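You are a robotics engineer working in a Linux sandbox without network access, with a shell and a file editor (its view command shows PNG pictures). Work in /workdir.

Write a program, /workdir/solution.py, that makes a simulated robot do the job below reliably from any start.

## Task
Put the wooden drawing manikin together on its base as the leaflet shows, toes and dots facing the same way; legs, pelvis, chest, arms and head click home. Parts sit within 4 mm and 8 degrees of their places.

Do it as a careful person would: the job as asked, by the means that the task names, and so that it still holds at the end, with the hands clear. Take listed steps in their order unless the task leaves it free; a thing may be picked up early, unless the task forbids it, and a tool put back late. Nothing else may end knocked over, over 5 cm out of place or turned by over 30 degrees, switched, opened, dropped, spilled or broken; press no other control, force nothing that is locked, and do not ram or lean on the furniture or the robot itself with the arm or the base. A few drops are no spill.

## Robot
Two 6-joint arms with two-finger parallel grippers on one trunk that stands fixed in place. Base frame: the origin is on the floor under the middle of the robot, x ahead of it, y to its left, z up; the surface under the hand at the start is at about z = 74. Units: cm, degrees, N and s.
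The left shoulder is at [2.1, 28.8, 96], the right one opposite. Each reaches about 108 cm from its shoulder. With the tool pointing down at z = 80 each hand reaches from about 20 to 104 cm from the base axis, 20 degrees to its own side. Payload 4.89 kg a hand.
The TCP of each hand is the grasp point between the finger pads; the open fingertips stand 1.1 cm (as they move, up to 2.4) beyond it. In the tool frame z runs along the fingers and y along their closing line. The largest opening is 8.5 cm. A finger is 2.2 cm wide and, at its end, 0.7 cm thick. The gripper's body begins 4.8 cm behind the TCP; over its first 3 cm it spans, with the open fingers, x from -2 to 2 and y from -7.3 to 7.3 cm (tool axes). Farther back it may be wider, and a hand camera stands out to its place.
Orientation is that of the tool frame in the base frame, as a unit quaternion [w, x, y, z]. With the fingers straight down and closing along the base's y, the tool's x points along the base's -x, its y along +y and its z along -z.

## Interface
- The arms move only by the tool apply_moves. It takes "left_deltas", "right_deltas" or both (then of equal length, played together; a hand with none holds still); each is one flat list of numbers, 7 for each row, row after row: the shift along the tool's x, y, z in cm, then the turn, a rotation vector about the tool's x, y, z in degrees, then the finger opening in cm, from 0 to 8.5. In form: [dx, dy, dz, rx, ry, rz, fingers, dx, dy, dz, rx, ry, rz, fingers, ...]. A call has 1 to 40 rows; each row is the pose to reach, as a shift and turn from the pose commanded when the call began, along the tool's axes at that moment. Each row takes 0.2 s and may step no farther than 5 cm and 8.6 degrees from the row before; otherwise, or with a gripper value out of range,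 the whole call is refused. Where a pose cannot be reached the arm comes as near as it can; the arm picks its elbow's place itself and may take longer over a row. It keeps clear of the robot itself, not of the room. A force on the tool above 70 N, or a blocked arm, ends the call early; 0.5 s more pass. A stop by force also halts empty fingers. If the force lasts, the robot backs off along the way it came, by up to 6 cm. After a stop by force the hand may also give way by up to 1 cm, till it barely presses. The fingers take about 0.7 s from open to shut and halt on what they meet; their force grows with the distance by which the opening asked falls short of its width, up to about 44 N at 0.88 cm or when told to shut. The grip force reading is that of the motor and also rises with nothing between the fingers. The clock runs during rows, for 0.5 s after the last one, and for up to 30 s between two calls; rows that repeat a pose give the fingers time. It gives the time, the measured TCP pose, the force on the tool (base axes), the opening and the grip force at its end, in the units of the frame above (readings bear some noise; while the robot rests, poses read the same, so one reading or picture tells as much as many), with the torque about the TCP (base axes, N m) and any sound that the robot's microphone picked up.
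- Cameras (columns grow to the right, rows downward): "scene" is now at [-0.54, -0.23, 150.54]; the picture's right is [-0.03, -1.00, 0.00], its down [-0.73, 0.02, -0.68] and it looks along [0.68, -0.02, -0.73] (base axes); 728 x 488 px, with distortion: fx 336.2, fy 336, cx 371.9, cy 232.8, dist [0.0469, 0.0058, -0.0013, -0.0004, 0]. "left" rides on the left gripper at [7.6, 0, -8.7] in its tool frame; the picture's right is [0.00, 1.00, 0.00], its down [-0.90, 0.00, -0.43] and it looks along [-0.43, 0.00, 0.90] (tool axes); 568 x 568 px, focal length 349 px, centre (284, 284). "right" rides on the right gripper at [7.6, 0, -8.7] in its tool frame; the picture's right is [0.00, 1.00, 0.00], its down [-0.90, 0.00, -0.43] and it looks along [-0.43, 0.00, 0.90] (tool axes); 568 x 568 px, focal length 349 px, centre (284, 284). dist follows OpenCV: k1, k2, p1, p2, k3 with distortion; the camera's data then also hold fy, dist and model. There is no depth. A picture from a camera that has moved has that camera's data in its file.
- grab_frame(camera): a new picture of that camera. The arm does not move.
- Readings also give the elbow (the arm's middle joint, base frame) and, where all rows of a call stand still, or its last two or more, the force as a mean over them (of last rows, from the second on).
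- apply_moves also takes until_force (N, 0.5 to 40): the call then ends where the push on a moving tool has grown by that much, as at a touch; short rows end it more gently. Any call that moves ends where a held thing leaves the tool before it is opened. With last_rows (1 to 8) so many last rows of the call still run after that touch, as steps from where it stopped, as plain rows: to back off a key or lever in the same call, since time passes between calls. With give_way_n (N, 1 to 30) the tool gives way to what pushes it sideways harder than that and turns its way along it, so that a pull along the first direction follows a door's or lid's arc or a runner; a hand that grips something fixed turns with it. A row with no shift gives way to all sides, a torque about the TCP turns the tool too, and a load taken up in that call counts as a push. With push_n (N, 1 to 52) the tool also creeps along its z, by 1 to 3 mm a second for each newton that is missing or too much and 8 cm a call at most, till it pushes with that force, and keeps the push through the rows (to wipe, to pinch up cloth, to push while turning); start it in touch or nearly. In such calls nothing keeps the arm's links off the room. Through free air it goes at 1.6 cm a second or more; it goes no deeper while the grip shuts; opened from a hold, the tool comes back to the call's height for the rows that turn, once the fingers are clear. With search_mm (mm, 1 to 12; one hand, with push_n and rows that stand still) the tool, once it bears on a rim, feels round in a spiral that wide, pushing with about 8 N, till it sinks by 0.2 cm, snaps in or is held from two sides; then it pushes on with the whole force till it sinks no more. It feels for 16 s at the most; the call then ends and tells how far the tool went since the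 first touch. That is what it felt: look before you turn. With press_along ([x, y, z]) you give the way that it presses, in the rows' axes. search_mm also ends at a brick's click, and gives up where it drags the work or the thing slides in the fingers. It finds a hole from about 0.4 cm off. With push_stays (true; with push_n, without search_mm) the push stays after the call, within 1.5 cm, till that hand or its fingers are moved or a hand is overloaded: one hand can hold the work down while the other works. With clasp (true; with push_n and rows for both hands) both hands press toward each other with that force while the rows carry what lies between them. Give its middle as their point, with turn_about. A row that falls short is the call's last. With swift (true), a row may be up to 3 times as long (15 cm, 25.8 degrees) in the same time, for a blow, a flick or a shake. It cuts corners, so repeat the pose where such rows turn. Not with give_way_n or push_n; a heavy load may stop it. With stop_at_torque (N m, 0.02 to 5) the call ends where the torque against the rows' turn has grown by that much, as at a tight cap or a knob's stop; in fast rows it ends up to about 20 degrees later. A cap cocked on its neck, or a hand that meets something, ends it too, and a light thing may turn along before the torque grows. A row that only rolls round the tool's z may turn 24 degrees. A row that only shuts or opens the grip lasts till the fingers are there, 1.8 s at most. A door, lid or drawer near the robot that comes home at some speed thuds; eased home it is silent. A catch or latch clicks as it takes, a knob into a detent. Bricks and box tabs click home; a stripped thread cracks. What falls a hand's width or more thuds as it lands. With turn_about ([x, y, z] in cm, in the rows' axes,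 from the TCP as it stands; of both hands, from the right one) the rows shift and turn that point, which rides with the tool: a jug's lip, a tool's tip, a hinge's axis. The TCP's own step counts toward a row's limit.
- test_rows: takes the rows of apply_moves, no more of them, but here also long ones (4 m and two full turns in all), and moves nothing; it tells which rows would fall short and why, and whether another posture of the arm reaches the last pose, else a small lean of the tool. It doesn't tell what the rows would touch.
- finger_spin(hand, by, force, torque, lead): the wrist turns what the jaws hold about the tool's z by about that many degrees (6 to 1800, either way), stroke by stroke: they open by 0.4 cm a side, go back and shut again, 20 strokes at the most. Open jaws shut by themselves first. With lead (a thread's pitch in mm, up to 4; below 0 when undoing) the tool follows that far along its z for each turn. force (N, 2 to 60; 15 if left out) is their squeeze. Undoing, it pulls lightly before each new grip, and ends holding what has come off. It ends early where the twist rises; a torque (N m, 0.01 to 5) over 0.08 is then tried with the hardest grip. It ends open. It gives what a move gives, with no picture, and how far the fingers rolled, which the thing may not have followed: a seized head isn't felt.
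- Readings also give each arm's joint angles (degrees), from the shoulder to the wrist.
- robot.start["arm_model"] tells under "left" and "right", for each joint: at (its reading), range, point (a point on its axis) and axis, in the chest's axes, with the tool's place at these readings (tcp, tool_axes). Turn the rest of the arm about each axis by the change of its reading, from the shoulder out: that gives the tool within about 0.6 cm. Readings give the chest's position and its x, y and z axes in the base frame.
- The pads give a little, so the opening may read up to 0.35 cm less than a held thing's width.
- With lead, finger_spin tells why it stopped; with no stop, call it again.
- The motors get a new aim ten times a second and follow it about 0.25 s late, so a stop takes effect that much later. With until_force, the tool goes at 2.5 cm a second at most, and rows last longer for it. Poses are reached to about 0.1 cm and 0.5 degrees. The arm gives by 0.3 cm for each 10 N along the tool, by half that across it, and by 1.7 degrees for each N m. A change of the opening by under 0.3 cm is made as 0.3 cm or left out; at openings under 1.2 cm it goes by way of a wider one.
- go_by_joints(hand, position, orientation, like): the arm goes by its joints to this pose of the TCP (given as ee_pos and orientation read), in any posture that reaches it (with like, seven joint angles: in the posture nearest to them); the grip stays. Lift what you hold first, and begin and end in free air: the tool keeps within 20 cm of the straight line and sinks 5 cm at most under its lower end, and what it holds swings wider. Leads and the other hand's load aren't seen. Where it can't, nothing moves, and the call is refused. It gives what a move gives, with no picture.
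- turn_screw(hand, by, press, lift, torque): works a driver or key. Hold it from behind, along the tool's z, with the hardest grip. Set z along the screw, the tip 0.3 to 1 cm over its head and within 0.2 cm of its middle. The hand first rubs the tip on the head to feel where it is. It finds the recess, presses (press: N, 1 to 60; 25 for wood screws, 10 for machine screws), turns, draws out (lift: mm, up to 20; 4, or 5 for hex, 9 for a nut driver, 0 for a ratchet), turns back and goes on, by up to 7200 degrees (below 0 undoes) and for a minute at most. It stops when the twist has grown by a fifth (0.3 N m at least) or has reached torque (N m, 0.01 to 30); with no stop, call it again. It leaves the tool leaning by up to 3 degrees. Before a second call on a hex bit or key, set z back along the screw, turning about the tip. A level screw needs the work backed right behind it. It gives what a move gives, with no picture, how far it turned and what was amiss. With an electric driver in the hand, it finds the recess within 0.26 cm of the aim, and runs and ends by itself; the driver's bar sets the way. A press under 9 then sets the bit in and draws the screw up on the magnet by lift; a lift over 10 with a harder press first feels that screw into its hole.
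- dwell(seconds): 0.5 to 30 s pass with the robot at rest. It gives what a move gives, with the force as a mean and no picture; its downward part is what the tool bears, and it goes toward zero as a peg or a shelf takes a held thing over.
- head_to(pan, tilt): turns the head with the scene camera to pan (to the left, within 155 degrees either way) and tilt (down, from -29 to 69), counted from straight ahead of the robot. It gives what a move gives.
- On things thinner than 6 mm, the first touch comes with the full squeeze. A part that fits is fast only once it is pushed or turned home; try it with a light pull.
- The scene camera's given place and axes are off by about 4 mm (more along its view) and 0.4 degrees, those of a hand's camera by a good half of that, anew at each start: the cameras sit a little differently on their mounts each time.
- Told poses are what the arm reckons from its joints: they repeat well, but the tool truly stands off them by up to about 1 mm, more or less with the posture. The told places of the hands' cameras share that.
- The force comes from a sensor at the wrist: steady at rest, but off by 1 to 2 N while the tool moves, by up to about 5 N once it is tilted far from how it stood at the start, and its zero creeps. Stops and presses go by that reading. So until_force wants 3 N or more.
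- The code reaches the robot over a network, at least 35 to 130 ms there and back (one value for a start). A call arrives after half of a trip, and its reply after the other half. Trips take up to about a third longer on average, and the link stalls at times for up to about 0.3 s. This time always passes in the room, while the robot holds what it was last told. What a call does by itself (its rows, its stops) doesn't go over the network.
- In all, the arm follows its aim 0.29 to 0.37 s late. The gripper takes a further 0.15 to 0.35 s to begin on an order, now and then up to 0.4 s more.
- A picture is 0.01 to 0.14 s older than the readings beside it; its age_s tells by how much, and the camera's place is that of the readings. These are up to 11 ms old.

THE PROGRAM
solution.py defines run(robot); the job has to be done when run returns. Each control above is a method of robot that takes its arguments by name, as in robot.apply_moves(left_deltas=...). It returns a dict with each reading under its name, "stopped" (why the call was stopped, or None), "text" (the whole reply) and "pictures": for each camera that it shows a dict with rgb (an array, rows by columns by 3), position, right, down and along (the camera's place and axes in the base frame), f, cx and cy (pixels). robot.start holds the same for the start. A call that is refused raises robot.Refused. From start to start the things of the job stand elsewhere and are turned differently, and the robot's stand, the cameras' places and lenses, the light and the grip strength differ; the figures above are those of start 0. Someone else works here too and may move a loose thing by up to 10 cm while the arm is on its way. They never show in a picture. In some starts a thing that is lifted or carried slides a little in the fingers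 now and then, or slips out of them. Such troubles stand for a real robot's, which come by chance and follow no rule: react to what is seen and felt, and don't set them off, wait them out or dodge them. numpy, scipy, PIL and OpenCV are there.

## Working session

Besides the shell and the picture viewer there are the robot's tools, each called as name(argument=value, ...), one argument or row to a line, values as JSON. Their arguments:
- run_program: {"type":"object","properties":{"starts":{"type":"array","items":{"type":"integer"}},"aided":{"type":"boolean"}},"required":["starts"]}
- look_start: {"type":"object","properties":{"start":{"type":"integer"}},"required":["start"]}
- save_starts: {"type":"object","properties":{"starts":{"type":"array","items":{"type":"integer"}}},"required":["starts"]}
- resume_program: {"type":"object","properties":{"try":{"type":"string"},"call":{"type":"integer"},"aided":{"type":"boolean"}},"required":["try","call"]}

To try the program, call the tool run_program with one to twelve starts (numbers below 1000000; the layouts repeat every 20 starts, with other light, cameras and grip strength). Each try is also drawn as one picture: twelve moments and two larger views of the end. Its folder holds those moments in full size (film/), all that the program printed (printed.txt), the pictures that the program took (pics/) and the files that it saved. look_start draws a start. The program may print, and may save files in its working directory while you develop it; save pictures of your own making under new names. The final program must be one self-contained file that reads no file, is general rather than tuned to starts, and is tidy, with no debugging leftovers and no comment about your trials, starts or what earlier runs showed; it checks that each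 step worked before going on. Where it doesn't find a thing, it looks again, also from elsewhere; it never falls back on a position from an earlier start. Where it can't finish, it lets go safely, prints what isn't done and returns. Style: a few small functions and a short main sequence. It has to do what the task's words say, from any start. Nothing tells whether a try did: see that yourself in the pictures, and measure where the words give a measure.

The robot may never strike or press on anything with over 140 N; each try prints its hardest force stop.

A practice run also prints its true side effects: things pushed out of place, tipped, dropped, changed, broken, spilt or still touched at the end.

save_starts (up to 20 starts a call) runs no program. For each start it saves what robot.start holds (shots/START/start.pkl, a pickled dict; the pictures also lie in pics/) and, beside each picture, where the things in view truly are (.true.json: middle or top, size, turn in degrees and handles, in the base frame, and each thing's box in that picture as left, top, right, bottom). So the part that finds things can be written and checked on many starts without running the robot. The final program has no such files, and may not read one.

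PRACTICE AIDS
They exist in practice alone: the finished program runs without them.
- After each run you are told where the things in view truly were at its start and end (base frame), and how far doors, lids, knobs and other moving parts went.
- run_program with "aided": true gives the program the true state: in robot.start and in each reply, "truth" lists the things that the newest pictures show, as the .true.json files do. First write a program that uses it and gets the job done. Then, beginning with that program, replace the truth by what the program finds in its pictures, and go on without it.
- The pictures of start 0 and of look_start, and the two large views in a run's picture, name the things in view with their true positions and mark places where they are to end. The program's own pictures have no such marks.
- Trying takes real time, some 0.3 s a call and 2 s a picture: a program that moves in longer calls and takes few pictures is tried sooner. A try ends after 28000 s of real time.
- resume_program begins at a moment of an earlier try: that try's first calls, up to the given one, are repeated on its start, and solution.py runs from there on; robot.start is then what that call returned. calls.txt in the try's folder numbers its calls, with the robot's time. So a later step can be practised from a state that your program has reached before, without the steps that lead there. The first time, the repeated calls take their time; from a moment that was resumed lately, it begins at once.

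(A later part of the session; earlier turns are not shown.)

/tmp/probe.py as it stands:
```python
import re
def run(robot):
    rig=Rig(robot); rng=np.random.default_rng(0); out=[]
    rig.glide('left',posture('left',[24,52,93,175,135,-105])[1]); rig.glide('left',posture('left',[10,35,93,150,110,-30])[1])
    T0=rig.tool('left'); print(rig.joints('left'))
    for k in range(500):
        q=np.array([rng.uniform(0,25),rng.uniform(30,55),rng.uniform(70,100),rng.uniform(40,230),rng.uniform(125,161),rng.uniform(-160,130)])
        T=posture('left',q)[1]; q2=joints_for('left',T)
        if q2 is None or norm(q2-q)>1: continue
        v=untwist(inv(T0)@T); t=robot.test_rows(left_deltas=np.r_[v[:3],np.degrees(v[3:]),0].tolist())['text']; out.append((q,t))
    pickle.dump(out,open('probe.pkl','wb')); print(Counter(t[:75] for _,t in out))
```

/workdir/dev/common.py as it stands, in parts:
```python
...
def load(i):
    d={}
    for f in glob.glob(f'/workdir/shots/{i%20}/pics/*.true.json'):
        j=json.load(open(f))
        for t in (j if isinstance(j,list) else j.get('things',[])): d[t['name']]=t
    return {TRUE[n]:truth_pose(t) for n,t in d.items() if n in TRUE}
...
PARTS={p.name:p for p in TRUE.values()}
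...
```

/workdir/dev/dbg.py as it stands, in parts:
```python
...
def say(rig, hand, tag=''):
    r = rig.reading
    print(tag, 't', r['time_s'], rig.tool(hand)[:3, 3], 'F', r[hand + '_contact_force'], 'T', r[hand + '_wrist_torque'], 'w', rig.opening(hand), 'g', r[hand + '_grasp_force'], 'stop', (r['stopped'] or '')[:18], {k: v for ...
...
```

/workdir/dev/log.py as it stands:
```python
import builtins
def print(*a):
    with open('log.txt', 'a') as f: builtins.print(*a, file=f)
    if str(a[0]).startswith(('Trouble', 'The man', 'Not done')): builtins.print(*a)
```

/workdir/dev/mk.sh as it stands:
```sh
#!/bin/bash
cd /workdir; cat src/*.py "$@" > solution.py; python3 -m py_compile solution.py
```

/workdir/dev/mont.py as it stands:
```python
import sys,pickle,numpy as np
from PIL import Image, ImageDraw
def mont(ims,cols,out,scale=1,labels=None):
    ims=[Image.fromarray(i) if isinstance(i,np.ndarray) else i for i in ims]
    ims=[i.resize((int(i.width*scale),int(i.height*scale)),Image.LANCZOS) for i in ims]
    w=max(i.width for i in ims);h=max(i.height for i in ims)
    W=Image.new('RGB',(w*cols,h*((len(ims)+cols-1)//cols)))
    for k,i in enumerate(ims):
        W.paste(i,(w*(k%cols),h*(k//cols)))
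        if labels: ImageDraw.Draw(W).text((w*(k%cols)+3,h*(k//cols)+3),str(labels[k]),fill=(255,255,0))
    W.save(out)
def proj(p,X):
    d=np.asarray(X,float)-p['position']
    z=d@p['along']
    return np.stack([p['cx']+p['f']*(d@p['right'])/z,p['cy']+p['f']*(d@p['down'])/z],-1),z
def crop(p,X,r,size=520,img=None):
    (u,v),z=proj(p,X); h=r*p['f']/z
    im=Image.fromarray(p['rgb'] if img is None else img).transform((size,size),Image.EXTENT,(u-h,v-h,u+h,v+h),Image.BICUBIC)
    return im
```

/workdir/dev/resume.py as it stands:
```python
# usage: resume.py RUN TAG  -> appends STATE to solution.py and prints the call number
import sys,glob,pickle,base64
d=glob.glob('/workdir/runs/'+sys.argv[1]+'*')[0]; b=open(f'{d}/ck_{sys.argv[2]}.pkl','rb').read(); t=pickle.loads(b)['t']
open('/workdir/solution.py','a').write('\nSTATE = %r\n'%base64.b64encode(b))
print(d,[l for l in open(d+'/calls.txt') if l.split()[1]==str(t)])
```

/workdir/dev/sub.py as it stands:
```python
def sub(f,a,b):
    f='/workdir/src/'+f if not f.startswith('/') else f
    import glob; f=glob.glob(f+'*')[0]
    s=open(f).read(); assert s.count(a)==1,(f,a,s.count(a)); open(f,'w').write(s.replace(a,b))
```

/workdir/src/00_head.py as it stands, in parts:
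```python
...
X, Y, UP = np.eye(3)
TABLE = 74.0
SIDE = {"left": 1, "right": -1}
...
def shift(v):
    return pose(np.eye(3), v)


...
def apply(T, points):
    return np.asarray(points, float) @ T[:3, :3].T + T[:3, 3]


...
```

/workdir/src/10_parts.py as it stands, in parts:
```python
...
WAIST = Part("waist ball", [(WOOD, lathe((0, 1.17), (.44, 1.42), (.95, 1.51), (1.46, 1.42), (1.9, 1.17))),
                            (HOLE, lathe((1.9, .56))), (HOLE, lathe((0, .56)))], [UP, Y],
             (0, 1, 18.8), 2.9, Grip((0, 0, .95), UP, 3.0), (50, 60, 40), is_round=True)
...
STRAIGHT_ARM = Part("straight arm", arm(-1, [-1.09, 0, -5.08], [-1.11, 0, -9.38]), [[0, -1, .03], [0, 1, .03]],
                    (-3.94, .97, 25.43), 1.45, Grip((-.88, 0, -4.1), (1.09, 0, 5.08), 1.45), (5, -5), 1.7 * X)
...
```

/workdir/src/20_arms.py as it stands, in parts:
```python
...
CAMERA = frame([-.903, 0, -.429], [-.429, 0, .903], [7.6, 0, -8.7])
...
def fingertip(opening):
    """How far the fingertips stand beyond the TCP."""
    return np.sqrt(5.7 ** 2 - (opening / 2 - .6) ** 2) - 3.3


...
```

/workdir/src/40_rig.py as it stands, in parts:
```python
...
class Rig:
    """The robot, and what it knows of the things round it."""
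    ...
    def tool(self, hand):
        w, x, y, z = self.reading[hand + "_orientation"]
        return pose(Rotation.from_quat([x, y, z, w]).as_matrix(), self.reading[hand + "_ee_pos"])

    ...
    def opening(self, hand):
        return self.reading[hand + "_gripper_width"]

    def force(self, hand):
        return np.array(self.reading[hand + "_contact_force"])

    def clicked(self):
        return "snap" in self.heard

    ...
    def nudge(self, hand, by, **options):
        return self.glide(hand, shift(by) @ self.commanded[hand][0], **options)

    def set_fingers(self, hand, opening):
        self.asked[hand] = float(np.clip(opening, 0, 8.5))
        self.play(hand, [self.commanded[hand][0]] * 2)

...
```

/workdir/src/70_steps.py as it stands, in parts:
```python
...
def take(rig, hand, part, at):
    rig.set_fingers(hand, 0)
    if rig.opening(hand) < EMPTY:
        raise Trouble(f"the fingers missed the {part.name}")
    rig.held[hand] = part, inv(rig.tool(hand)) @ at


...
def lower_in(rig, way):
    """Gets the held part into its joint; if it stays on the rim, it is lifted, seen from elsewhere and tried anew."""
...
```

View /workdir/pics/m.png

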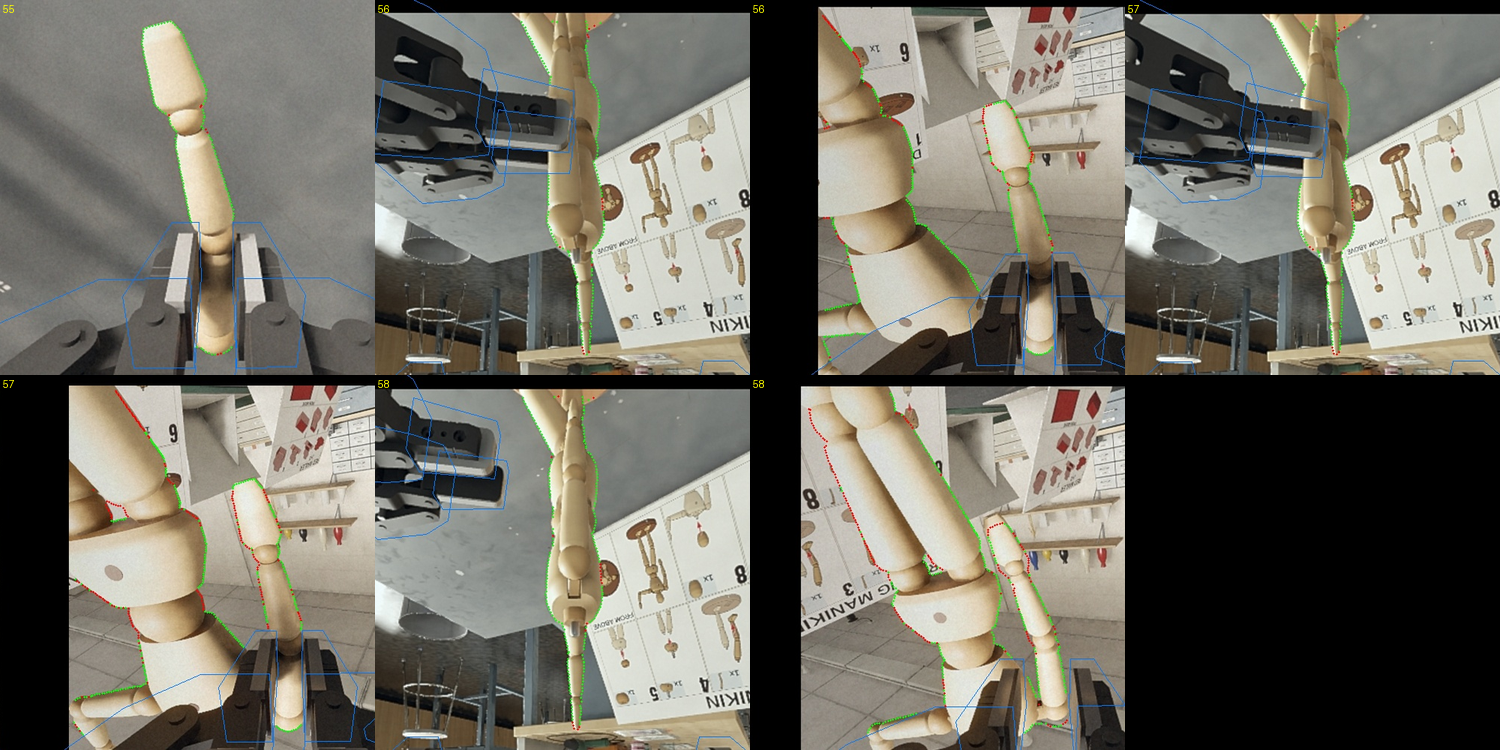

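```bash
cd /workdir && rm dev/probe.py && cat > dev/p1.py <<'EOF'

def run(robot):
    rig = Rig(robot); hand = 'left'; rig.asked[hand] = 0
    say(rig, hand, 'start')
    unladen = rig.force(hand)
    for k in range(9):
        push = rig.force(hand) - unladen
        if rig.clicked(): break
        rig.nudge(hand, push * [.015, .015, 0] - .17 * UP)
        T = rig.tool(hand)
        builtins.print(k, T[:3, 3], 'F', rig.force(hand) - unladen, 'Ftool', T[:3, :3].T @ (rig.force(hand) - unladen), 'w', rig.opening(hand), rig.reading['stopped'], rig.heard)
        for h in SIDE: robot.grab_frame(camera=h)
EOF
dev/mk.sh dev/dbg.py dev/log.py dev/p1.py
```

```text
(no output)
```

resume_program(
  try="044_start106",
  call=354,
)

```text
start 106: the program ran to its end; ended at 786 s after 27 calls; force stops 0; side effects: mk arm straight is still touched; picture: runs/045_start106/film.png
truly, at the start (base frame, cm): manikin base middle [77.1, 9.3, 74.9], turned 178.0 degrees; waist ball middle [75.6, 22.3, 74.9], turned -8.0 degrees; straight leg middle [61.9, -23.4, 75.1], turned -94.0 degrees; bent leg middle [64.8, 22.3, 75.1], turned -84.0 degrees; pelvis block middle [76.3, -6.6, 75.1], turned 82.0 degrees; chest block middle [63.6, 41.2, 75.7], turned 138.0 degrees; straight arm middle [77.8, 37.9, 74.7], turned -114.0 degrees; bent arm middle [83.7, -23.6, 74.6], turned -91.0 degrees; manikin head middle [64.0, 0.6, 75.4], turned -50.0 degrees; leaflet middle [105.5, 14.6, 87.3], turned -78.0 degrees
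truly, at the end (base frame, cm): manikin base middle [74.1, 6.3, 74.9], turned -22.0 degrees; waist ball middle [74.5, 7.2, 93.7], turned -7.0 degrees; straight leg middle [75.4, 5.7, 83.0], turned -22.0 degrees; bent leg middle [72.3, 5.5, 83.0], turned -21.0 degrees; pelvis block middle [74.5, 7.2, 92.9], turned -22.0 degrees; chest block middle [74.5, 7.2, 98.4], turned -22.0 degrees; straight arm middle [71.1, 8.6, 94.1], turned -21.0 degrees; bent arm middle [80.2, 4.9, 102.4], turned -22.0 degrees; manikin head middle [64.0, 0.6, 75.4], turned -50.0 degrees; leaflet middle [105.5, 14.6, 87.3], turned -78.0 degrees
0 [ 65.35  11.6  111.19] F [0.4 0.  0.1] Ftool [-0.305  0.187  0.205] w 0.0 None 
1 [ 65.33  11.61 111.  ] F [0.8 0.2 0.5] Ftool [-0.779  0.55   0.145] w 0.0 None 
2 [ 65.33  11.62 110.83] F [0.2 0.2 0.3] Ftool [-0.283  0.27  -0.131] w 0.0 None 
3 [ 65.34  11.61 110.68] F [-0.4 -0.3  0.6] Ftool [-0.319 -0.453 -0.55 ] w 0.0 None 
4 [ 65.33  11.62 110.47] F [ 0.2 -0.3  0.6] Ftool [-0.662 -0.173 -0.146] w 0.0 None 
5 [ 65.32  11.6  110.38] F [ 0.1 -0.2  0.3] Ftool [-0.346 -0.131 -0.055] w 0.0 None 
6 [ 65.34  11.61 110.17] F [ 0.4 -0.1  0.6] Ftool [-0.717  0.097 -0.083] w 0.0 None 
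7 [ 65.33  11.62 109.97] F [ 0.5 -0.3  0.5] Ftool [-0.758 -0.033  0.121] w 0.0 None 
8 [ 65.38  11.62 109.82] F [0.8 0.1 0.3] Ftool [-0.657  0.462  0.31 ] w 0.0 None
```

```bash
cd /workdir && sed -i "s/hand = 'left'/hand = 'right'/" dev/p1.py && dev/mk.sh dev/dbg.py dev/log.py dev/p1.py
```

```text
(no output)
```

resume_program(
  try="044_start106",
  call=354,
)

```text
start 106: the program ran to its end; ended at 788 s after 28 calls; force stops 0; side effects: mk arm straight is still touched; picture: runs/046_start106/film.png
truly, at the start (base frame, cm): manikin base middle [77.1, 9.3, 74.9], turned 178.0 degrees; waist ball middle [75.6, 22.3, 74.9], turned -8.0 degrees; straight leg middle [61.9, -23.4, 75.1], turned -94.0 degrees; bent leg middle [64.8, 22.3, 75.1], turned -84.0 degrees; pelvis block middle [76.3, -6.6, 75.1], turned 82.0 degrees; chest block middle [63.6, 41.2, 75.7], turned 138.0 degrees; straight arm middle [77.8, 37.9, 74.7], turned -114.0 degrees; bent arm middle [83.7, -23.6, 74.6], turned -91.0 degrees; manikin head middle [64.0, 0.6, 75.4], turned -50.0 degrees; leaflet middle [105.5, 14.6, 87.3], turned -78.0 degrees
truly, at the end (base frame, cm): manikin base middle [73.6, 6.5, 74.9], turned -28.0 degrees; waist ball middle [74.1, 7.3, 93.7], turned -12.0 degrees; straight leg middle [74.9, 5.8, 83.0], turned -27.0 degrees; bent leg middle [71.7, 5.9, 83.0], turned -27.0 degrees; pelvis block middle [74.1, 7.4, 92.9], turned -28.0 degrees; chest block middle [74.1, 7.4, 98.4], turned -28.0 degrees; straight arm middle [71.5, 9.2, 94.0], turned -29.0 degrees; bent arm middle [79.6, 4.5, 102.4], turned -28.0 degrees; manikin head middle [64.0, 0.6, 75.4], turned -50.0 degrees; leaflet middle [105.5, 14.6, 87.3],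 turned -78.0 degrees
0 [69.02  7.17 95.2 ] F [0.1 0.3 3.9] Ftool [-3.746  0.792  0.807] w 1.41 None 
1 [69.03  7.16 95.18] F [0.2 0.1 6.7] Ftool [-6.526  1.121  1.048] w 1.41 None 
2 [69.03  7.14 94.69] F [-0.3 -0.8 -1.7] Ftool [ 1.528 -0.434 -1.048] w 0.0 stopped in row 3 (right hand): the held thing left the tool; the commanded pose is now the measured one 
3 [69.01  7.13 94.5 ] F [-0.1 -0.2 -0.9] Ftool [ 0.847 -0.179 -0.332] w 0.0 None 
4 [69.01  7.13 94.33] F [ 0.1 -0.2 -0.4] Ftool [ 0.338 -0.256 -0.175] w 0.0 None 
5 [69.01  7.12 94.19] F [ 0.  -0.3 -0.4] Ftool [ 0.329 -0.214 -0.309] w 0.0 None 
6 [68.99  7.11 94.02] F [ 0.  -0.4 -1. ] Ftool [ 0.893 -0.377 -0.47 ] w 0.0 None 
7 [69.01  7.11 93.84] F [ 0.8 -0.7 -1.2] Ftool [ 0.937 -1.247 -0.37 ] w 0.0 None 
8 [69.    7.11 93.67] F [ 0.4 -0.4 -1.1] Ftool [ 0.945 -0.744 -0.29 ] w 0.0 None
```

```bash
cd /workdir && ls runs/046_start106/pics | grep png | tr '\n' ' '; python3 - <<'EOF'
import cv2,glob,numpy as np
fs=sorted(glob.glob('/workdir/runs/046_start106/pics/*_left.png'))[:4]
gs=sorted(glob.glob('/workdir/runs/046_start106/pics/*_right.png'))[:4]
a=np.hstack([cv2.resize(cv2.imread(f)[100:400,130:430],(450,450),interpolation=cv2.INTER_CUBIC) for f in fs])
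b=np.hstack([cv2.resize(cv2.imread(f)[200:500,130:430],(450,450),interpolation=cv2.INTER_CUBIC) for f in gs])
cv2.imwrite('/workdir/pics/m.png',np.vstack([a,b]))
EOF
```

```text
404_left.png 405_right.png 407_left.png 408_right.png 411_left.png 412_right.png 414_left.png 415_right.png 417_left.png 418_right.png 420_left.png 421_right.png 423_left.png 424_right.png 426_left.png 427_right.png 429_left.png 430_right.png 
```

View /workdir/pics/m.png

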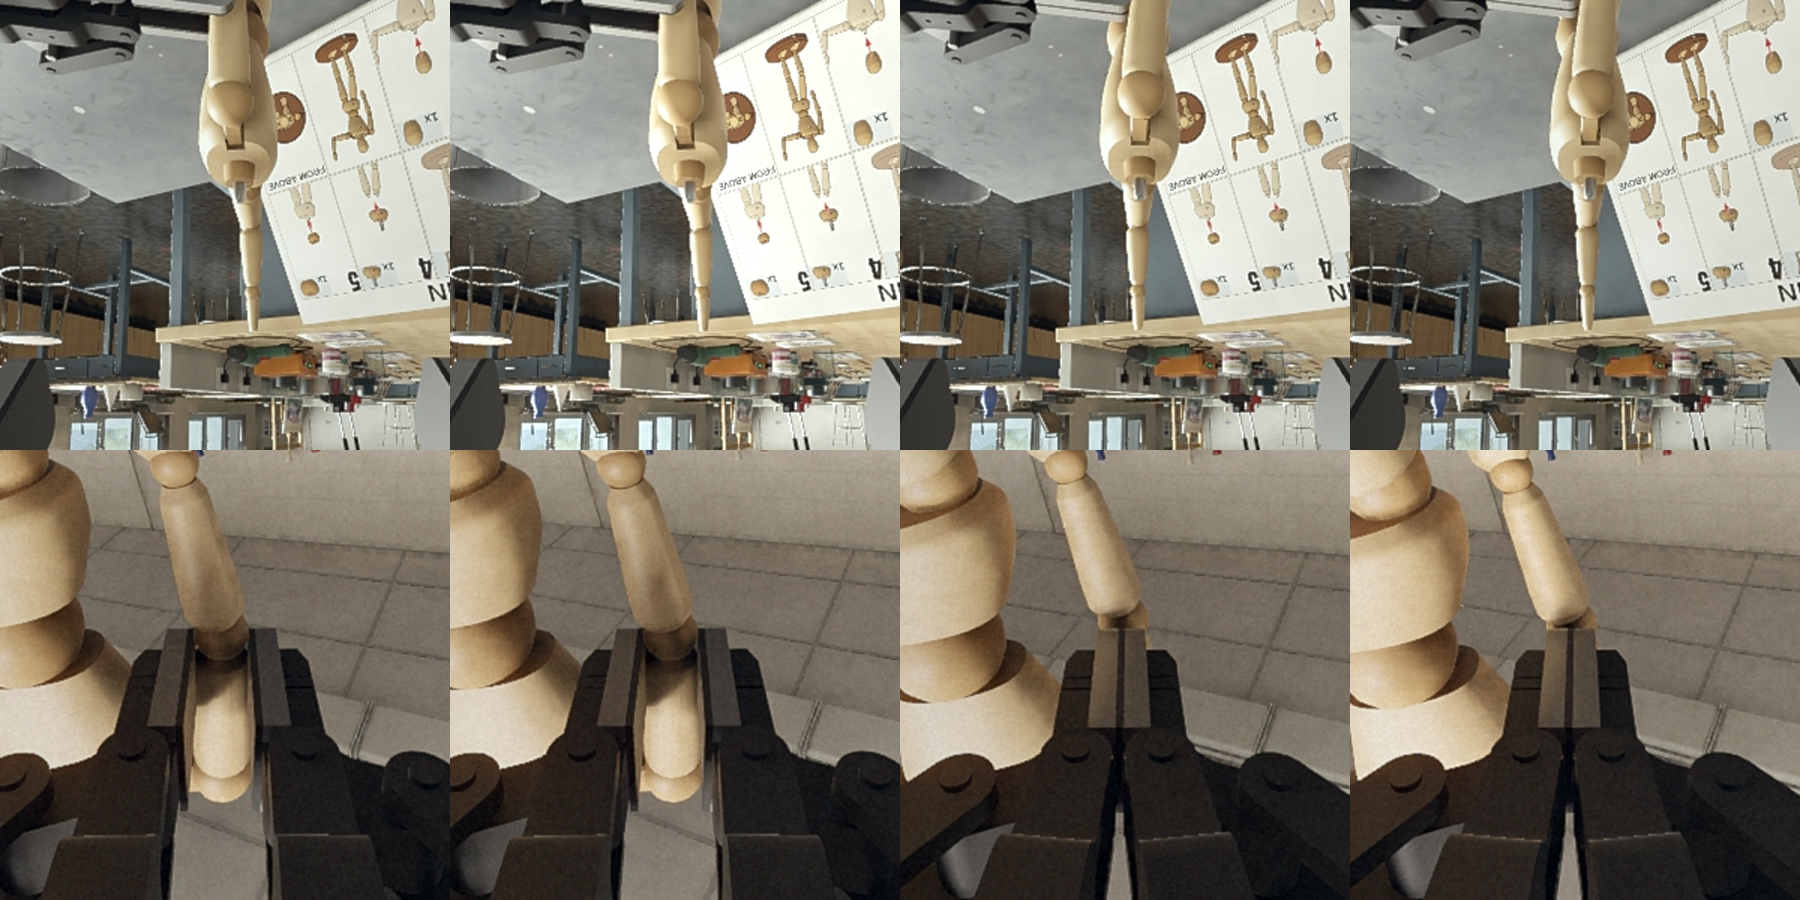

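```bash
cd /workdir && grep -n -E " (69[6-9]|70[0-9]|74[0-9]|75[0-3])\.[0-9]" runs/044_start106/calls.txt | tr '\n' ';'; echo; cat dev/common.py | head -40; for r in runs/044_*; do awk -v r=$r '/===== straight arm/{f=1} /===== head/{f=0} f&&/^(gripped|took)/{print r, $0}' $r/log.txt | cut -c1-150; done
```

```text
318:318 698.6 s apply_moves;319:319 698.7 s grab_frame;320:320 700.2 s apply_moves;321:321 703.0 s apply_moves;322:322 705.2 s apply_moves;323:323 708.0 s apply_moves;324:324 708.1 s grab_frame;325:325 709.6 s apply_moves;336:336 741.6 s apply_moves;337:337 743.0 s apply_moves;338:338 743.1 s grab_frame;339:339 744.6 s apply_moves;340:340 747.4 s apply_moves;341:341 749.4 s apply_moves;342:342 752.1 s apply_moves;343:343 752.2 s grab_frame;
import glob,sys,json
sys.path.insert(0,'/workdir/dev')
for f in sorted(glob.glob('/workdir/src/*.py'))+['/workdir/dev/dbg.py']: exec(compile(open(f).read(),f,'exec'))
from mont import mont
def load(i):
    d={}
    for f in glob.glob(f'/workdir/shots/{i%20}/pics/*.true.json'):
        j=json.load(open(f))
        for t in (j if isinstance(j,list) else j.get('things',[])): d[t['name']]=t
    return {TRUE[n]:truth_pose(t) for n,t in d.items() if n in TRUE}
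def mkview(d):
    v=View.__new__(View); v.__dict__.update(d); v.rgb=v.rgb.astype(np.float32); return v
def mkrig(i=5):
    class R: start=pickle.load(open(f'/workdir/shots/{i%20}/start.pkl','rb'))
    return Rig(R)
SURVEYS={int(f.split('start')[1].split('/')[0]):f for f in sorted(glob.glob('/workdir/runs/011_*/survey.pkl'))}
from PIL import Image
PARTS={p.name:p for p in TRUE.values()}
def rec(r,n):
    d=pickle.load(open(glob.glob(f'/workdir/runs/{r}/d{int(n):03d}.pkl')[0],'rb'))
    P=dict(PARTS,figure=figure_of(d['done'][0]) if d.get('done') else BASE)
    return [mkview(v) for v in d['views']],[(P[n],g,at) for n,g,at in d['bodies']]
def show(ims,c=3,s=1,labels=None): mont([Image.fromarray(np.asarray(i).astype(np.uint8)) for i in ims],c,'/workdir/pics/m.png',s,labels)
def state(run,tag,reading=None):
    s=pickle.load(open(f'/workdir/runs/{run}/ck_{tag}.pkl','rb')); rig=mkrig(5); rig.reading=reading or s.get('reading',rig.reading)
    rig.loose={PARTS[n]:v for n,v in s['loose'].items()}; rig.base,rig.done,rig.leaflet,rig.work_area=s['base'],s['done'],s['leaflets'],Delaunay(s['work']); return rig
runs/044_start100 gripped t 1244.9 [68.14 16.26 76.61] F [-0.1, 0.5, 0.2] T [-0.04, -0.03, -0.02] w 1.4 g 32.1 stop  {}
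runs/044_start101 gripped t 783.7 [ 84.4  -10.85  76.58] F [0.3, 0.3, 1.2] T [-0.05, 0.03, -0.02] w 1.44 g 32.1 stop  {}
runs/044_start102 gripped t 1018.9 [ 72.39 -16.06  76.71] F [0.0, 0.2, 0.4] T [-0.02, 0.03, 0.0] w 1.45 g 35.1 stop  {}
runs/044_start103 gripped t 915.2 [64.67 28.78 76.7 ] F [-1.0, 1.1, 0.9] T [-0.18, -0.13, 0.01] w 1.48 g 39.7 stop  {}
runs/044_start104 gripped t 688.7 [67.7  19.76 76.59] F [-0.5, -0.7, -0.2] T [0.08, -0.05, 0.02] w 1.43 g 37.0 stop  {}
runs/044_start104 gripped t 730.5 [63.81 19.   76.61] F [-0.1, -1.1, 0.6] T [0.17, 0.02, 0.04] w 1.43 g 36.7 stop  {}
runs/044_start105 gripped t 736.4 [66.32 16.57 76.67] F [-0.7, -0.8, 1.3] T [0.09, -0.07, 0.02] w 1.44 g 35.4 stop  {}
runs/044_start106 gripped t 705.2 [64.51 28.71 76.63] F [-0.4, 0.5, 0.5] T [-0.06, -0.08, 0.03] w 1.44 g 31.7 stop  {}
runs/044_start106 gripped t 749.4 [64.45 31.45 76.82] F [-0.7, 0.8, 0.7] T [-0.13, -0.13, 0.0] w 1.44 g 31.4 stop  {}
runs/044_start107 gripped t 886.6 [68.36 16.36 76.7 ] F [-0.5, -1.1, 0.3] T [0.13, -0.07, 0.04] w 1.44 g 39.0 stop  {}
runs/044_start108 gripped t 987.0 [ 78.09 -13.46  76.71] F [0.2, -0.3, 1.4] T [0.03, 0.01, -0.01] w 1.44 g 38.8 stop  {}
runs/044_start109 gripped t 732.8 [65.16 25.61 76.81] F [0.1, 0.1, 0.6] T [-0.03, 0.04, -0.01] w 1.44 g 33.8 stop  {}
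```

```bash
cd /workdir && cat > dev/t18.py <<'EOF'
from common import *
import os
for r in sorted(glob.glob('/workdir/runs/044_*'))+sorted(glob.glob('/workdir/runs/034_*')):
    r=os.path.basename(r); out=[]
    for f in sorted(glob.glob(f'/workdir/runs/{r}/d*.pkl')):
        d=pickle.load(open(f,'rb'))
        n,g,at=d['bodies'][0]
        if n!=sys.argv[1]: continue
        p=PARTS[n]
        if d['tag']=='before grip': out.append('| float %.2f h %.2f'%(apply(at,p.skin)[:,2].min()-TABLE, apply(at,p.grip.point)[2]-TABLE))
        if d['tag']=='held':
            v=min(d['views'],key=lambda v:norm(apply(v['camera']@inv(CAMERA),[0,0,0])-apply(at,p.grip.point)))
            q=apply(inv(v['camera']@inv(CAMERA))@at,p.grip.point)
            out.append('%.2f'%(fingertip(1.44)-q[2]))
    print(r,*out)
EOF
cd dev; python3 t18.py "straight arm"; grep -n "camera" ../src/30_vision.py | head -20
```

```text
044_start100 | float -0.02 h 0.77 0.65 | float 0.03 h 0.86 0.19 0.14 0.15
044_start101 | float 0.02 h 0.81 0.40 | float 0.07 h 0.85 0.75 0.81 0.80 0.81 0.84 0.84
044_start102 | float 0.11 h 0.89 0.79 | float 0.09 h 0.87 0.05 0.18 0.21 0.24 0.28 0.29
044_start103 | float 0.21 h 0.98 0.70 | float 0.11 h 0.89 0.53 0.65 0.64 0.71 0.70
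044_start104 | float 0.00 h 0.78 0.45 | float -0.00 h 0.77 0.46 | float -0.03 h 0.76 0.35 0.39 0.40
044_start105 | float 0.08 h 0.87 0.75 | float 0.03 h 0.81 0.43 0.46 0.45
044_start106 | float 0.10 h 0.88 0.64 | float 0.06 h 0.84 0.44 | float 0.03 h 0.82 0.27 0.28 0.29
044_start107 | float 0.09 h 0.88 0.45 | float 0.03 h 0.81 -0.05 -0.05 -0.09 -0.19 -0.18 -0.20 -0.20
044_start108 | float 0.09 h 0.87 0.41 | float 0.03 h 0.82 0.84 0.82 0.78
044_start109 | float 0.02 h 0.82 0.53 | float 0.04 h 0.81 0.14 0.06 0.05
034_start81 | float 0.12 h 0.90 0.66
034_start83 | float 0.08 h 0.86 0.51 | float 0.04 h 0.82 0.82 -0.26 | float 0.10 h 0.91 0.79 0.72 0.72
034_start84 | float 0.08 h 0.86 0.51 | float 0.05 h 0.90 0.45
034_start86 | float 0.07 h 0.86 0.64 | float 0.04 h 0.83 0.58 | float 0.09 h 0.87 0.57 | float 0.03 h 0.81 0.08 0.46 | float 0.07 h 0.90 0.14 0.09 0.10
034_start87 | float -0.00 h 0.78 0.18 | float -0.03 h 0.76 0.33 1.11 | float 0.04 h 0.87 0.48 0.46 0.48
034_start89 | float -0.09 h 0.70 -0.03
22:    """A picture, the pose of its camera, and the fingers that stand in it."""
26:        self.camera = frame(picture["down"], picture["along"], picture["position"]) @ mount_error
31:        p = apply(inv(self.camera), points)
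36:        rays = np.insert((pixels - self.centre) / self.focal, 2, 1, -1) @ self.camera[:3, :3].T
37:        return self.camera[:3, 3] + rays * (z - self.camera[2, 3]) / np.minimum(rays[..., 2:], -.01)
44:        eye = apply(inv(at), self.camera[:3, 3])
70:    eye = view.camera[:3, 3]
121:    Each camera may be off a little, and all alike by mount_spread; that shared error is returned.
123:    told = [view.camera for view in views]
137:            p, normals = apply(inv(view.camera), rows[:, :3]), rows[:, 3:5]
142:                M, own = inv(body.at @ body.pivot) @ view.camera, which == k
153:        for v, (view, camera) in enumerate(zip(views, told), len(bodies)):
154:            view.camera = camera @ twist(state[v] + state[-1])
155:    for view, camera in zip(views, told):
156:        view.camera = camera
```

```bash
cd /workdir && cat > dev/t18.py <<'EOF'
from common import *
import os
def bite(v,point):
    pads=[np.array(f) for _,f in v['fingers'] if len(f)==16]
    pad=min(pads,key=lambda f:norm(f[:8].mean(0)-point))
    u,s,vt=np.linalg.svd(pad[:8]-pad[:8].mean(0)); z=vt[2]*np.sign(vt[2]@(pad[:8].mean(0)-pad[8:].mean(0)))
    return (pad[:8].mean(0)-point)@z-.08
for r in sorted(sum([glob.glob(f'/workdir/runs/{k}_*') for k in sys.argv[2:]],[])):
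    r=os.path.basename(r); out=[]
    for f in sorted(glob.glob(f'/workdir/runs/{r}/d*.pkl')):
        d=pickle.load(open(f,'rb'))
        n,g,at=d['bodies'][0]
        if n!=sys.argv[1]: continue
        p=PARTS[n]
        if d['tag']=='before grip': out.append('| float %.2f h %.2f'%(apply(at,p.skin)[:,2].min()-TABLE, apply(at,p.grip.point)[2]-TABLE))
        if d['tag']=='held':
            v=min(d['views'],key=lambda v:norm(apply(v['camera']@inv(CAMERA),[0,0,0])-apply(at,p.grip.point)))
            out.append('%.2f'%bite(v,apply(at,p.grip.point)))
    print(r,*out)
EOF
cd dev; python3 t18.py "straight arm" 044 034;  python3 t18.py "bent arm" 044
```

```text
034_start81 | float 0.12 h 0.90 0.51
034_start83 | float 0.08 h 0.86 0.59 | float 0.04 h 0.82 0.56 -0.52 | float 0.10 h 0.91 0.52 0.47 0.50
034_start84 | float 0.08 h 0.86 0.55 | float 0.05 h 0.90 0.56
034_start86 | float 0.07 h 0.86 0.61 | float 0.04 h 0.83 0.56 | float 0.09 h 0.87 0.54 | float 0.03 h 0.81 0.54 0.91 | float 0.07 h 0.90 0.58 0.56 0.58
034_start87 | float -0.00 h 0.78 0.46 | float -0.03 h 0.76 0.39 1.18 | float 0.04 h 0.87 0.52 0.54 0.55
034_start89 | float -0.09 h 0.70 0.51
044_start100 | float -0.02 h 0.77 0.52 | float 0.03 h 0.86 0.62 0.56 0.56
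044_start101 | float 0.02 h 0.81 0.35 | float 0.07 h 0.85 0.49 0.58 0.56 0.57 0.60 0.61
044_start102 | float 0.11 h 0.89 0.65 | float 0.09 h 0.87 0.47 0.57 0.59 0.65 0.67 0.70
044_start103 | float 0.21 h 0.98 0.66 | float 0.11 h 0.89 0.51 0.64 0.63 0.70 0.68
044_start104 | float 0.00 h 0.78 0.49 | float -0.00 h 0.77 0.49 | float -0.03 h 0.76 0.34 0.43 0.38
044_start105 | float 0.08 h 0.87 0.58 | float 0.03 h 0.81 0.48 0.48 0.46
044_start106 | float 0.10 h 0.88 0.68 | float 0.06 h 0.84 0.52 | float 0.03 h 0.82 0.35 0.34 0.33
044_start107 | float 0.09 h 0.88 0.69 | float 0.03 h 0.81 0.41 0.42 0.37 0.27 0.28 0.25 0.24
044_start108 | float 0.09 h 0.87 0.56 | float 0.03 h 0.82 0.51 0.50 0.46
044_start109 | float 0.02 h 0.82 0.53 | float 0.04 h 0.81 0.33 0.27 0.23
044_start100 | float 0.11 h 1.04 | float 0.10 h 1.02 0.59 0.56 0.56
044_start101 | float 0.09 h 0.97 0.41 0.48 0.48
044_start102 | float 0.06 h 0.99 0.48 0.63 0.63
044_start103 | float 0.09 h 0.96 0.53 0.65 0.64
044_start104 | float -0.07 h 0.85 0.60 0.46 0.46
044_start105 | float 0.02 h 0.91 0.44 0.65 0.66
044_start106 | float 0.05 h 0.92 0.45 0.51 0.54
044_start107 | float -0.05 h 0.84 0.46 0.62 0.62
044_start108 | float -0.02 h 0.90 0.63 0.60 0.61
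044_start109 | float 0.07 h 0.96 0.57 0.58 0.57
```

```bash
cd /workdir && for r in runs/0[23]* runs/044*; do [ -f $r/log.txt ] && awk -v r=$r '/^touch/{t=$0;p=0} /^press/{p=1} /^[0-9]+ left /{ if(!p && $3!="waist") print r, $3,$4, substr(t,1,14); p=0;t=""}' $r/log.txt; done; grep -h "^press" runs/0[34]*/log.txt | grep -v snap | cut -c1-150 | head
```

```text
runs/025_start47 straight arm 
runs/027_start40 bent leg 
runs/027_start40 chest m=0.14 
runs/027_start65 bent leg 
runs/027_start68 bent leg 
runs/027_start69 bent leg 
runs/028_start40 bent leg 
runs/028_start40 chest m=0.11 
runs/028_start40 straight arm 
runs/028_start42 bent leg 
runs/028_start42 pelvis m=0.14 
runs/028_start43 bent leg 
runs/028_start43 pelvis m=0.14 
runs/028_start65 straight leg 
runs/028_start65 bent leg 
runs/028_start65 chest m=0.16 
runs/028_start68 bent leg 
runs/028_start68 pelvis m=0.12 
runs/028_start68 chest m=0.09 
runs/028_start69 bent leg 
runs/028_start69 pelvis m=0.13 
runs/028_start69 chest m=0.16 
runs/034_start81 bent leg 
runs/034_start83 chest m=0.09 
runs/034_start84 bent leg 
runs/034_start84 pelvis m=0.12 
runs/034_start84 chest m=0.66 
runs/034_start84 straight arm 
runs/034_start86 bent leg 
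runs/034_start86 pelvis m=0.15 
runs/034_start86 chest m=0.12 
runs/034_start87 bent leg 
runs/034_start87 pelvis m=0.14 
runs/034_start87 chest m=0.17 
runs/034_start89 bent leg 
runs/034_start89 chest m=0.14 
runs/037_start60 straight leg touch h=0.09 t
runs/037_start60 straight leg touch h=0.12 t
runs/037_start85 straight leg touch h=0.10 t
runs/037_start85 straight leg touch h=0.07 t
runs/038_start60 straight leg touch h=0.10 t
runs/038_start60 bent leg touch h=0.09 t
runs/038_start60 pelvis m=0.75 touch h=0.13 t
runs/038_start60 chest m=0.90 touch h=0.16 t
runs/038_start60 bent arm touch h=0.12 t
runs/038_start60 straight arm touch h=0.13 t
runs/038_start60 straight arm touch h=0.12 t
runs/038_start85 straight leg touch h=0.11 t
runs/038_start85 bent leg touch h=0.10 t
runs/038_start85 pelvis m=0.89 touch h=0.12 t
runs/038_start85 chest m=0.81 touch h=0.14 t
runs/038_start85 bent arm touch h=0.10 t
runs/038_start85 straight arm touch h=0.17 t
runs/039_start62 straight leg touch h=0.09 t
runs/039_start62 bent leg touch h=0.11 t
runs/039_start62 pelvis m=0.79 touch h=0.16 t
runs/039_start62 chest m=0.84 touch h=0.12 t
runs/039_start85 straight leg touch h=0.09 t
runs/039_start85 bent leg touch h=0.13 t
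runs/039_start85 pelvis m=0.88 touch h=0.13 t
runs/039_start85 chest m=0.84 touch h=0.14 t
runs/039_start85 bent arm touch h=0.14 t
runs/039_start85 straight arm touch h=0.15 t
runs/039_start85 straight arm touch h=0.10 t
runs/044_start106 straight arm touch h=0.16 t
```

```bash
cd /workdir/dev && cat sub.py && python3 - <<'EOF'
from sub import sub
sub('70','''def press(rig, hand, depth):''','''def grip_deeper(rig, hand):
    """Slides the fingers farther over a thin part that now hangs in its joint: off the table, only their tips could take it."""
    (part, in_hand), tool = rig.held[hand], rig.tool(hand)
    bite = fingertip(part.grip.width) - apply(in_hand, part.grip.point)[2]
    rig.set_fingers(hand, rig.opening(hand) + .5)
    rig.nudge(hand, (1.3 - bite) * tool[:3, 2], step=.3, until_force=4)
    take(rig, hand, part, tool @ in_hand)
    say(rig, hand, f"deeper {bite:.2f}")


def press(rig, hand, depth):''')
sub('70','''        lower_in(rig, way)
        if part is not WAIST and''','''        lower_in(rig, way)
        if part is STRAIGHT_ARM:
            grip_deeper(rig, hand)
        if part is not WAIST and''')
sub('70','''    hand, tool = way.hand, at @ way.spin @ way.hold
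''','''    hand, tool = way.hand, at @ way.spin @ way.hold @ shift([0, 0, .6])
    if part is STRAIGHT_ARM:  # it swings in, and leaves room for a finger only beside the waist
        tool = shift(-1.2 * UP) @ tool
''')
EOF
cd ..; dev/mk.sh dev/dbg.py dev/log.py; cat > dev/skip2.py <<'EOF'
class Once(list):
    def __contains__(s, n):
        if list.__contains__(s, n): s.remove(n); return True
        return False
SKIP_PRESS = Once(["straight arm"])
EOF
dev/mk.sh dev/dbg.py dev/log.py dev/skip2.py; python3 dev/resume.py 044_start106 bent_arm
```

```text
def sub(f,a,b):
    f='/workdir/src/'+f if not f.startswith('/') else f
    import glob; f=glob.glob(f+'*')[0]
    s=open(f).read(); assert s.count(a)==1,(f,a,s.count(a)); open(f,'w').write(s.replace(a,b))
/workdir/runs/044_start106 ['275 604.9 s apply_moves\n']
```

resume_program(
  try="044_start106",
  call=275,
)

```text
start 106: the program ran to its end; ended at 1017 s after 202 calls; force stops 0; side effects: none; picture: runs/047_start106/film.png
truly, at the start (base frame, cm): manikin base middle [77.1, 9.3, 74.9], turned 178.0 degrees; waist ball middle [75.6, 22.3, 74.9], turned -8.0 degrees; straight leg middle [61.9, -23.4, 75.1], turned -94.0 degrees; bent leg middle [64.8, 22.3, 75.1], turned -84.0 degrees; pelvis block middle [76.3, -6.6, 75.1], turned 82.0 degrees; chest block middle [63.6, 41.2, 75.7], turned 138.0 degrees; straight arm middle [77.8, 37.9, 74.7], turned -114.0 degrees; bent arm middle [83.7, -23.6, 74.6], turned -91.0 degrees; manikin head middle [64.0, 0.6, 75.4], turned -50.0 degrees; leaflet middle [105.5, 14.6, 87.3], turned -78.0 degrees
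truly, at the end (base frame, cm): manikin base middle [74.1, 6.6, 74.9], turned -25.0 degrees; waist ball middle [74.6, 7.5, 93.7], turned -10.0 degrees; straight leg middle [75.4, 6.0, 83.0], turned -25.0 degrees; bent leg middle [72.2, 5.9, 83.0], turned -24.0 degrees; pelvis block middle [74.6, 7.5, 92.9], turned -25.0 degrees; chest block middle [74.6, 7.5, 98.4], turned -25.0 degrees; straight arm middle [71.3, 9.1, 93.9], turned -28.0 degrees; bent arm middle [80.1, 4.9, 102.4], turned -25.0 degrees; manikin head middle [74.6, 7.5, 103.1], turned 50.0 degrees; crayon box middle [68.0, 68.5, 74.8], turned 7.0 degrees
Trouble: the straight arm did not go home
The manikin is together.
```

```bash
cd /workdir && cat runs/047_start106/log.txt | grep -v examine | cut -c1-170
```

```text
===== bent arm robot time 604.9 cpu 1
1 before grip bent arm m=0.95 d=[-0.05 -0.08 -0.02 | 0.4 0.0 0.1] 
gripped t 635.2 [ 80.84 -23.32  76.72] F [0.2, 1.4, 0.8] T [-0.22, 0.02, 0.04] w 1.59 g 31.8 stop  {}
2 held bent arm m=0.92 d=[-0.01 -0.07 -0.12 | -0.7 0.1 0.1] 0.00 [-0.06 -0.01 0.11 | 0.1 -0.7 -0.1]
3 held bent arm m=0.87 d=[-0.10 -0.08 0.04 | -0.2 0.2 0.2] 0.93 [0.07 0.06 -0.11 | 0.2 0.2 0.1]
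   off [1.33 -0.17 0.97 | -0.1 -0.2 0.4]
4 held bent arm m=0.91 d=[-0.03 -0.04 0.01 | 0.0 -0.1 0.2] 0.91 [0.01 0.01 -0.04 | -0.1 0.1 -0.1]
   off [-0.07 -0.10 -0.02 | -0.0 -0.3 0.5]
touch h=0.12 t 659.7 [79.25  3.2  99.58] F [3.1, 4.1, 1.2] T [-0.02, 0.15, 0.28] w 1.59 g 31.9 stop stopped in row 21  {}
press 17 dz=-0.19 t 666.6 [79.29  3.18 99.39] F [4.9, 4.8, 18.4] T [0.37, 0.41, 0.25] w 1.59 g 31.8 stop  {'heard': 'snap'}
5 left bent arm m=0.76 d=[0.07 0.02 -0.07 | 0.4 1.6 -0.5] 0.89 
   sits [-0.03 0.07 -0.01 | -0.1 1.7 -0.4] [74.05 6.15 74.05 | -0.1 0.1 -22.4]
===== straight arm robot time 676.9 cpu 5
7 before grip straight arm m=0.99 d=[-0.04 -0.01 0.01 | 0.0 -0.2 0.0] 
gripped t 703.9 [64.51 28.64 76.57] F [-0.6, 0.3, 1.0] T [-0.05, -0.11, 0.03] w 1.44 g 31.6 stop  {}
8 held straight arm m=0.99 d=[-0.03 -0.01 -0.11 | 0.3 0.7 -0.1] 0.53 [-0.02 0.01 0.10 | 0.7 -0.2 0.1]
10 before grip straight arm m=0.99 d=[-0.07 0.11 -0.02 | 0.2 -0.3 -0.2] 
gripped t 748.3 [64.34 31.44 76.89] F [0.0, 1.7, 0.5] T [-0.25, -0.02, -0.01] w 1.35 g 32.3 stop  {}
11 held straight arm m=0.96 d=[0.07 -0.01 -0.06 | 0.5 0.8 -0.3] 0.00 [-0.03 -0.10 0.05 | -0.8 0.0 0.4]
12 held straight arm m=0.89 d=[0.02 -0.03 0.04 | 0.0 0.0 0.7] 0.87 [-0.06 -0.05 -0.03 | -0.7 0.1 0.1]
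   off [-1.43 0.04 1.00 | -0.1 0.1 0.4]
13 held straight arm m=0.89 d=[0.06 0.04 0.01 | 0.3 -0.1 -0.2] 0.86 [0.00 -0.04 0.06 | 0.1 -0.3 0.1]
   off [0.13 0.10 0.10 | 0.2 0.1 -0.1]
14 held straight arm m=0.86 d=[-0.02 -0.05 0.02 | -0.1 0.0 -0.6] 0.87 [-0.02 0.03 -0.04 | 0.6 -0.0 -0.1]
   off [0.04 0.03 0.10 | 0.1 0.1 -0.8]
touch h=0.17 t 772.6 [69.13  7.07 95.19] F [2.9, 4.1, 1.2] T [0.11, -0.03, 0.14] w 1.35 g 31.9 stop stopped in row 20  {}
deeper 0.27 t 778.6 [69.58  7.98 95.34] F [2.9, 3.4, -1.4] T [0.21, -0.05, 0.15] w 1.44 g 31.4 stop  {}
15 left straight arm m=0.94 d=[-0.04 -0.03 0.07 | 0.1 -0.1 0.5] 0.88 
   sits [0.02 -0.06 -0.03 | 1.3 -8.1 0.4] [74.01 6.21 74.05 | -0.1 0.3 -22.1]
AGAIN t 791.8 [69.95  7.56 94.3 ] F [0.4, 4.9, 5.7] T [0.03, -0.23, 0.22] w 1.47 g 32.1 stop  {}
Trouble: the straight arm did not go home
16 survey straight arm m=0.00 d=[0.00 -0.00 0.00 | 0.0 -0.0 0.0] 0.00 0.00 
===== straight arm robot time 845.5 cpu 17
18 before grip straight arm m=1.00 d=[-0.08 0.11 -0.02 | 0.3 0.2 -0.1] 
gripped t 878.5 [64.38 31.43 76.67] F [-0.7, 0.5, -0.1] T [-0.08, -0.09, 0.01] w 1.47 g 31.9 stop  {}
19 held straight arm m=0.97 d=[0.12 -0.10 -0.06 | 0.4 0.4 -0.6] 0.00 [-0.00 -0.18 0.04 | -0.5 -0.1 0.7]
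20 held straight arm m=0.88 d=[0.01 0.02 0.09 | 0.2 -0.0 -1.7] 0.87 [-0.06 0.07 0.07 | 1.6 -0.6 -0.2]
   off [-1.46 0.15 0.94 | 0.5 -0.4 -3.2]
21 held straight arm m=0.89 d=[0.01 -0.02 0.02 | -0.1 -0.1 -0.4] 0.84 [-0.02 -0.00 -0.00 | 0.3 -0.0 -0.2]
   off [0.04 -0.02 0.06 | 0.3 -0.2 -0.3]
touch h=0.17 t 900.9 [69.34  7.64 95.25] F [2.7, 3.8, 1.1] T [0.03, 0.04, 0.1] w 1.47 g 31.9 stop stopped in row 20  {}
deeper 0.40 t 906.9 [69.72  8.46 95.41] F [2.4, 3.3, -0.7] T [0.14, -0.02, 0.12] w 1.44 g 32.4 stop  {}
press 15 dz=-0.31 t 913.8 [69.75  8.41 95.1 ] F [2.0, 1.3, 14.6] T [0.13, -0.19, 0.02] w 1.44 g 32.0 stop  {'heard': 'snap'}
22 left straight arm m=0.92 d=[0.23 0.11 0.05 | -0.2 -1.7 -2.1] 0.86 
   sits [0.05 0.15 0.05 | 0.5 -1.6 -2.1] [74.06 6.52 74.04 | 0.0 0.2 -25.0]
===== head robot time 923.9 cpu 21
24 before grip head m=0.86 d=[-0.10 -0.08 0.02 | 0.0 0.0 0.1] 
gripped t 956.8 [63.09  0.08 76.68] F [-0.4, 0.1, 0.4] T [-0.02, 0.0, -0.01] w 2.85 g 31.6 stop  {}
25 held head m=0.96 d=[0.06 -0.01 -0.07 | -0.7 0.8 0.1] 0.83 [0.02 0.03 0.09 | -0.2 -1.1 -0.2]
26 held head m=0.86 d=[-0.08 0.13 0.02 | -0.1 -1.7 0.5] 0.62 [0.03 -0.16 -0.08 | -1.4 0.6 0.7]
   off [-0.03 0.00 0.89 | 1.0 -1.6 0.1]
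27 held head m=0.88 d=[-0.03 -0.00 -0.01 | 0.2 -0.1 0.3] 0.65 [-0.01 -0.03 0.02 | -0.3 0.2 -0.2]
   off [0.01 -0.02 0.01 | 0.1 -0.1 0.4]
touch h=0.80 t 980.5 [ 75.14   8.46 104.96] F [-1.0, 1.1, 0.6] T [-0.1, -0.19, 0.16] w 2.85 g 31.8 stop stopped in row 8 ( {}
touch h=0.61 t 987.7 [ 75.1    8.47 104.78] F [-0.9, 0.8, -0.2] T [-0.12, -0.18, 0.17] w 2.85 g 31.6 stop stopped in row 6 ( {}
press 16 dz=-0.60 t 998.7 [ 75.1    8.49 104.18] F [-0.9, 1.0, 16.2] T [-0.29, -0.15, 0.17] w 2.85 g 31.8 stop  {'heard': 'snap'}
28 left head m=0.89 d=[0.05 -0.04 0.03 | 0.7 0.7 0.1] 0.67 
   sits [-0.07 -0.08 0.06 | 0.4 0.7 0.8] [73.91 6.58 74.05 | -0.2 0.6 -25.4]
The manikin is together.
```

```bash
cd /workdir/dev && cat > t19.py <<'EOF'
from common import *
import os
for r in sorted(sum([glob.glob(f'/workdir/runs/{k}_*') for k in sys.argv[1:]],[])):
    r=os.path.basename(r); p=STRAIGHT_ARM; ex=None
    for f in sorted(glob.glob(f'/workdir/runs/{r}/d*.pkl')):
        d=pickle.load(open(f,'rb'))
        n,g,at=d['bodies'][0]
        if n!=p.name: continue
        if d['tag']=='before grip':
            v=d['views'][0]; pad=min([np.array(f) for _,f in v['fingers'] if len(f)==16],key=lambda f:norm(f.mean(0)-at[:3,3]))
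            z=np.linalg.svd(pad[:8]-pad[:8].mean(0))[2][2]
            print(r,'h %.2f'%(apply(at,p.grip.point)[2]-TABLE),'guess h %.2f'%(apply(g,p.grip.point)[2]-TABLE),'lean %.1f'%np.degrees(np.arccos(abs(z[2]))),'up',at[2,:3])
EOF
python3 t19.py 044 047
```

```text
044_start100 h 0.77 guess h 0.79 lean 0.1 up [ 0.005 -0.999  0.037]
044_start100 h 0.86 guess h 0.82 lean 10.0 up [-0.212 -0.975  0.066]
044_start101 h 0.81 guess h 0.83 lean 39.8 up [ 0.003 -0.999  0.039]
044_start101 h 0.85 guess h 0.89 lean 4.6 up [-0.007 -1.     0.029]
044_start102 h 0.89 guess h 0.91 lean 0.1 up [ 0.006 -0.999  0.034]
044_start102 h 0.87 guess h 0.86 lean 5.1 up [ 0.005 -1.     0.03 ]
044_start103 h 0.98 guess h 0.99 lean 0.1 up [-0.006 -0.999  0.031]
044_start103 h 0.89 guess h 0.90 lean 5.0 up [ 0.011 -0.999  0.033]
044_start104 h 0.78 guess h 0.78 lean 0.2 up [ 0.002 -0.999  0.033]
044_start104 h 0.77 guess h 0.79 lean 0.3 up [ 0.009 -1.     0.029]
044_start104 h 0.76 guess h 0.78 lean 5.0 up [ 0.002 -0.999  0.041]
044_start105 h 0.87 guess h 0.89 lean 0.3 up [-0.003 -0.999  0.039]
044_start105 h 0.81 guess h 0.81 lean 4.8 up [ 0.005 -1.     0.03 ]
044_start106 h 0.88 guess h 0.89 lean 0.2 up [ 0.007 -0.999  0.031]
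044_start106 h 0.84 guess h 0.82 lean 0.2 up [ 0.012 -0.999  0.029]
044_start106 h 0.82 guess h 0.83 lean 9.9 up [ 0.008 -0.999  0.034]
044_start107 h 0.88 guess h 0.90 lean 0.4 up [-0.002 -1.     0.027]
044_start107 h 0.81 guess h 0.85 lean 10.0 up [ 0.016 -0.999  0.034]
044_start108 h 0.87 guess h 0.89 lean 5.0 up [ 0.005 -0.999  0.034]
044_start108 h 0.82 guess h 0.82 lean 4.9 up [-0.001 -0.999  0.038]
044_start109 h 0.82 guess h 0.85 lean 0.2 up [ 0.004 -1.     0.023]
044_start109 h 0.81 guess h 0.80 lean 10.2 up [ 0.008 -1.     0.029]
047_start106 h 0.84 guess h 0.83 lean 0.1 up [ 0.006 -1.     0.031]
047_start106 h 0.84 guess h 0.86 lean 10.1 up [ 0.004 -0.999  0.035]
047_start106 h 0.80 guess h 0.81 lean 9.8 up [ 0.008 -0.999  0.033]
```

```bash
cd /workdir && dev/mk.sh dev/dbg.py dev/log.py
```

```text
(no output)
```

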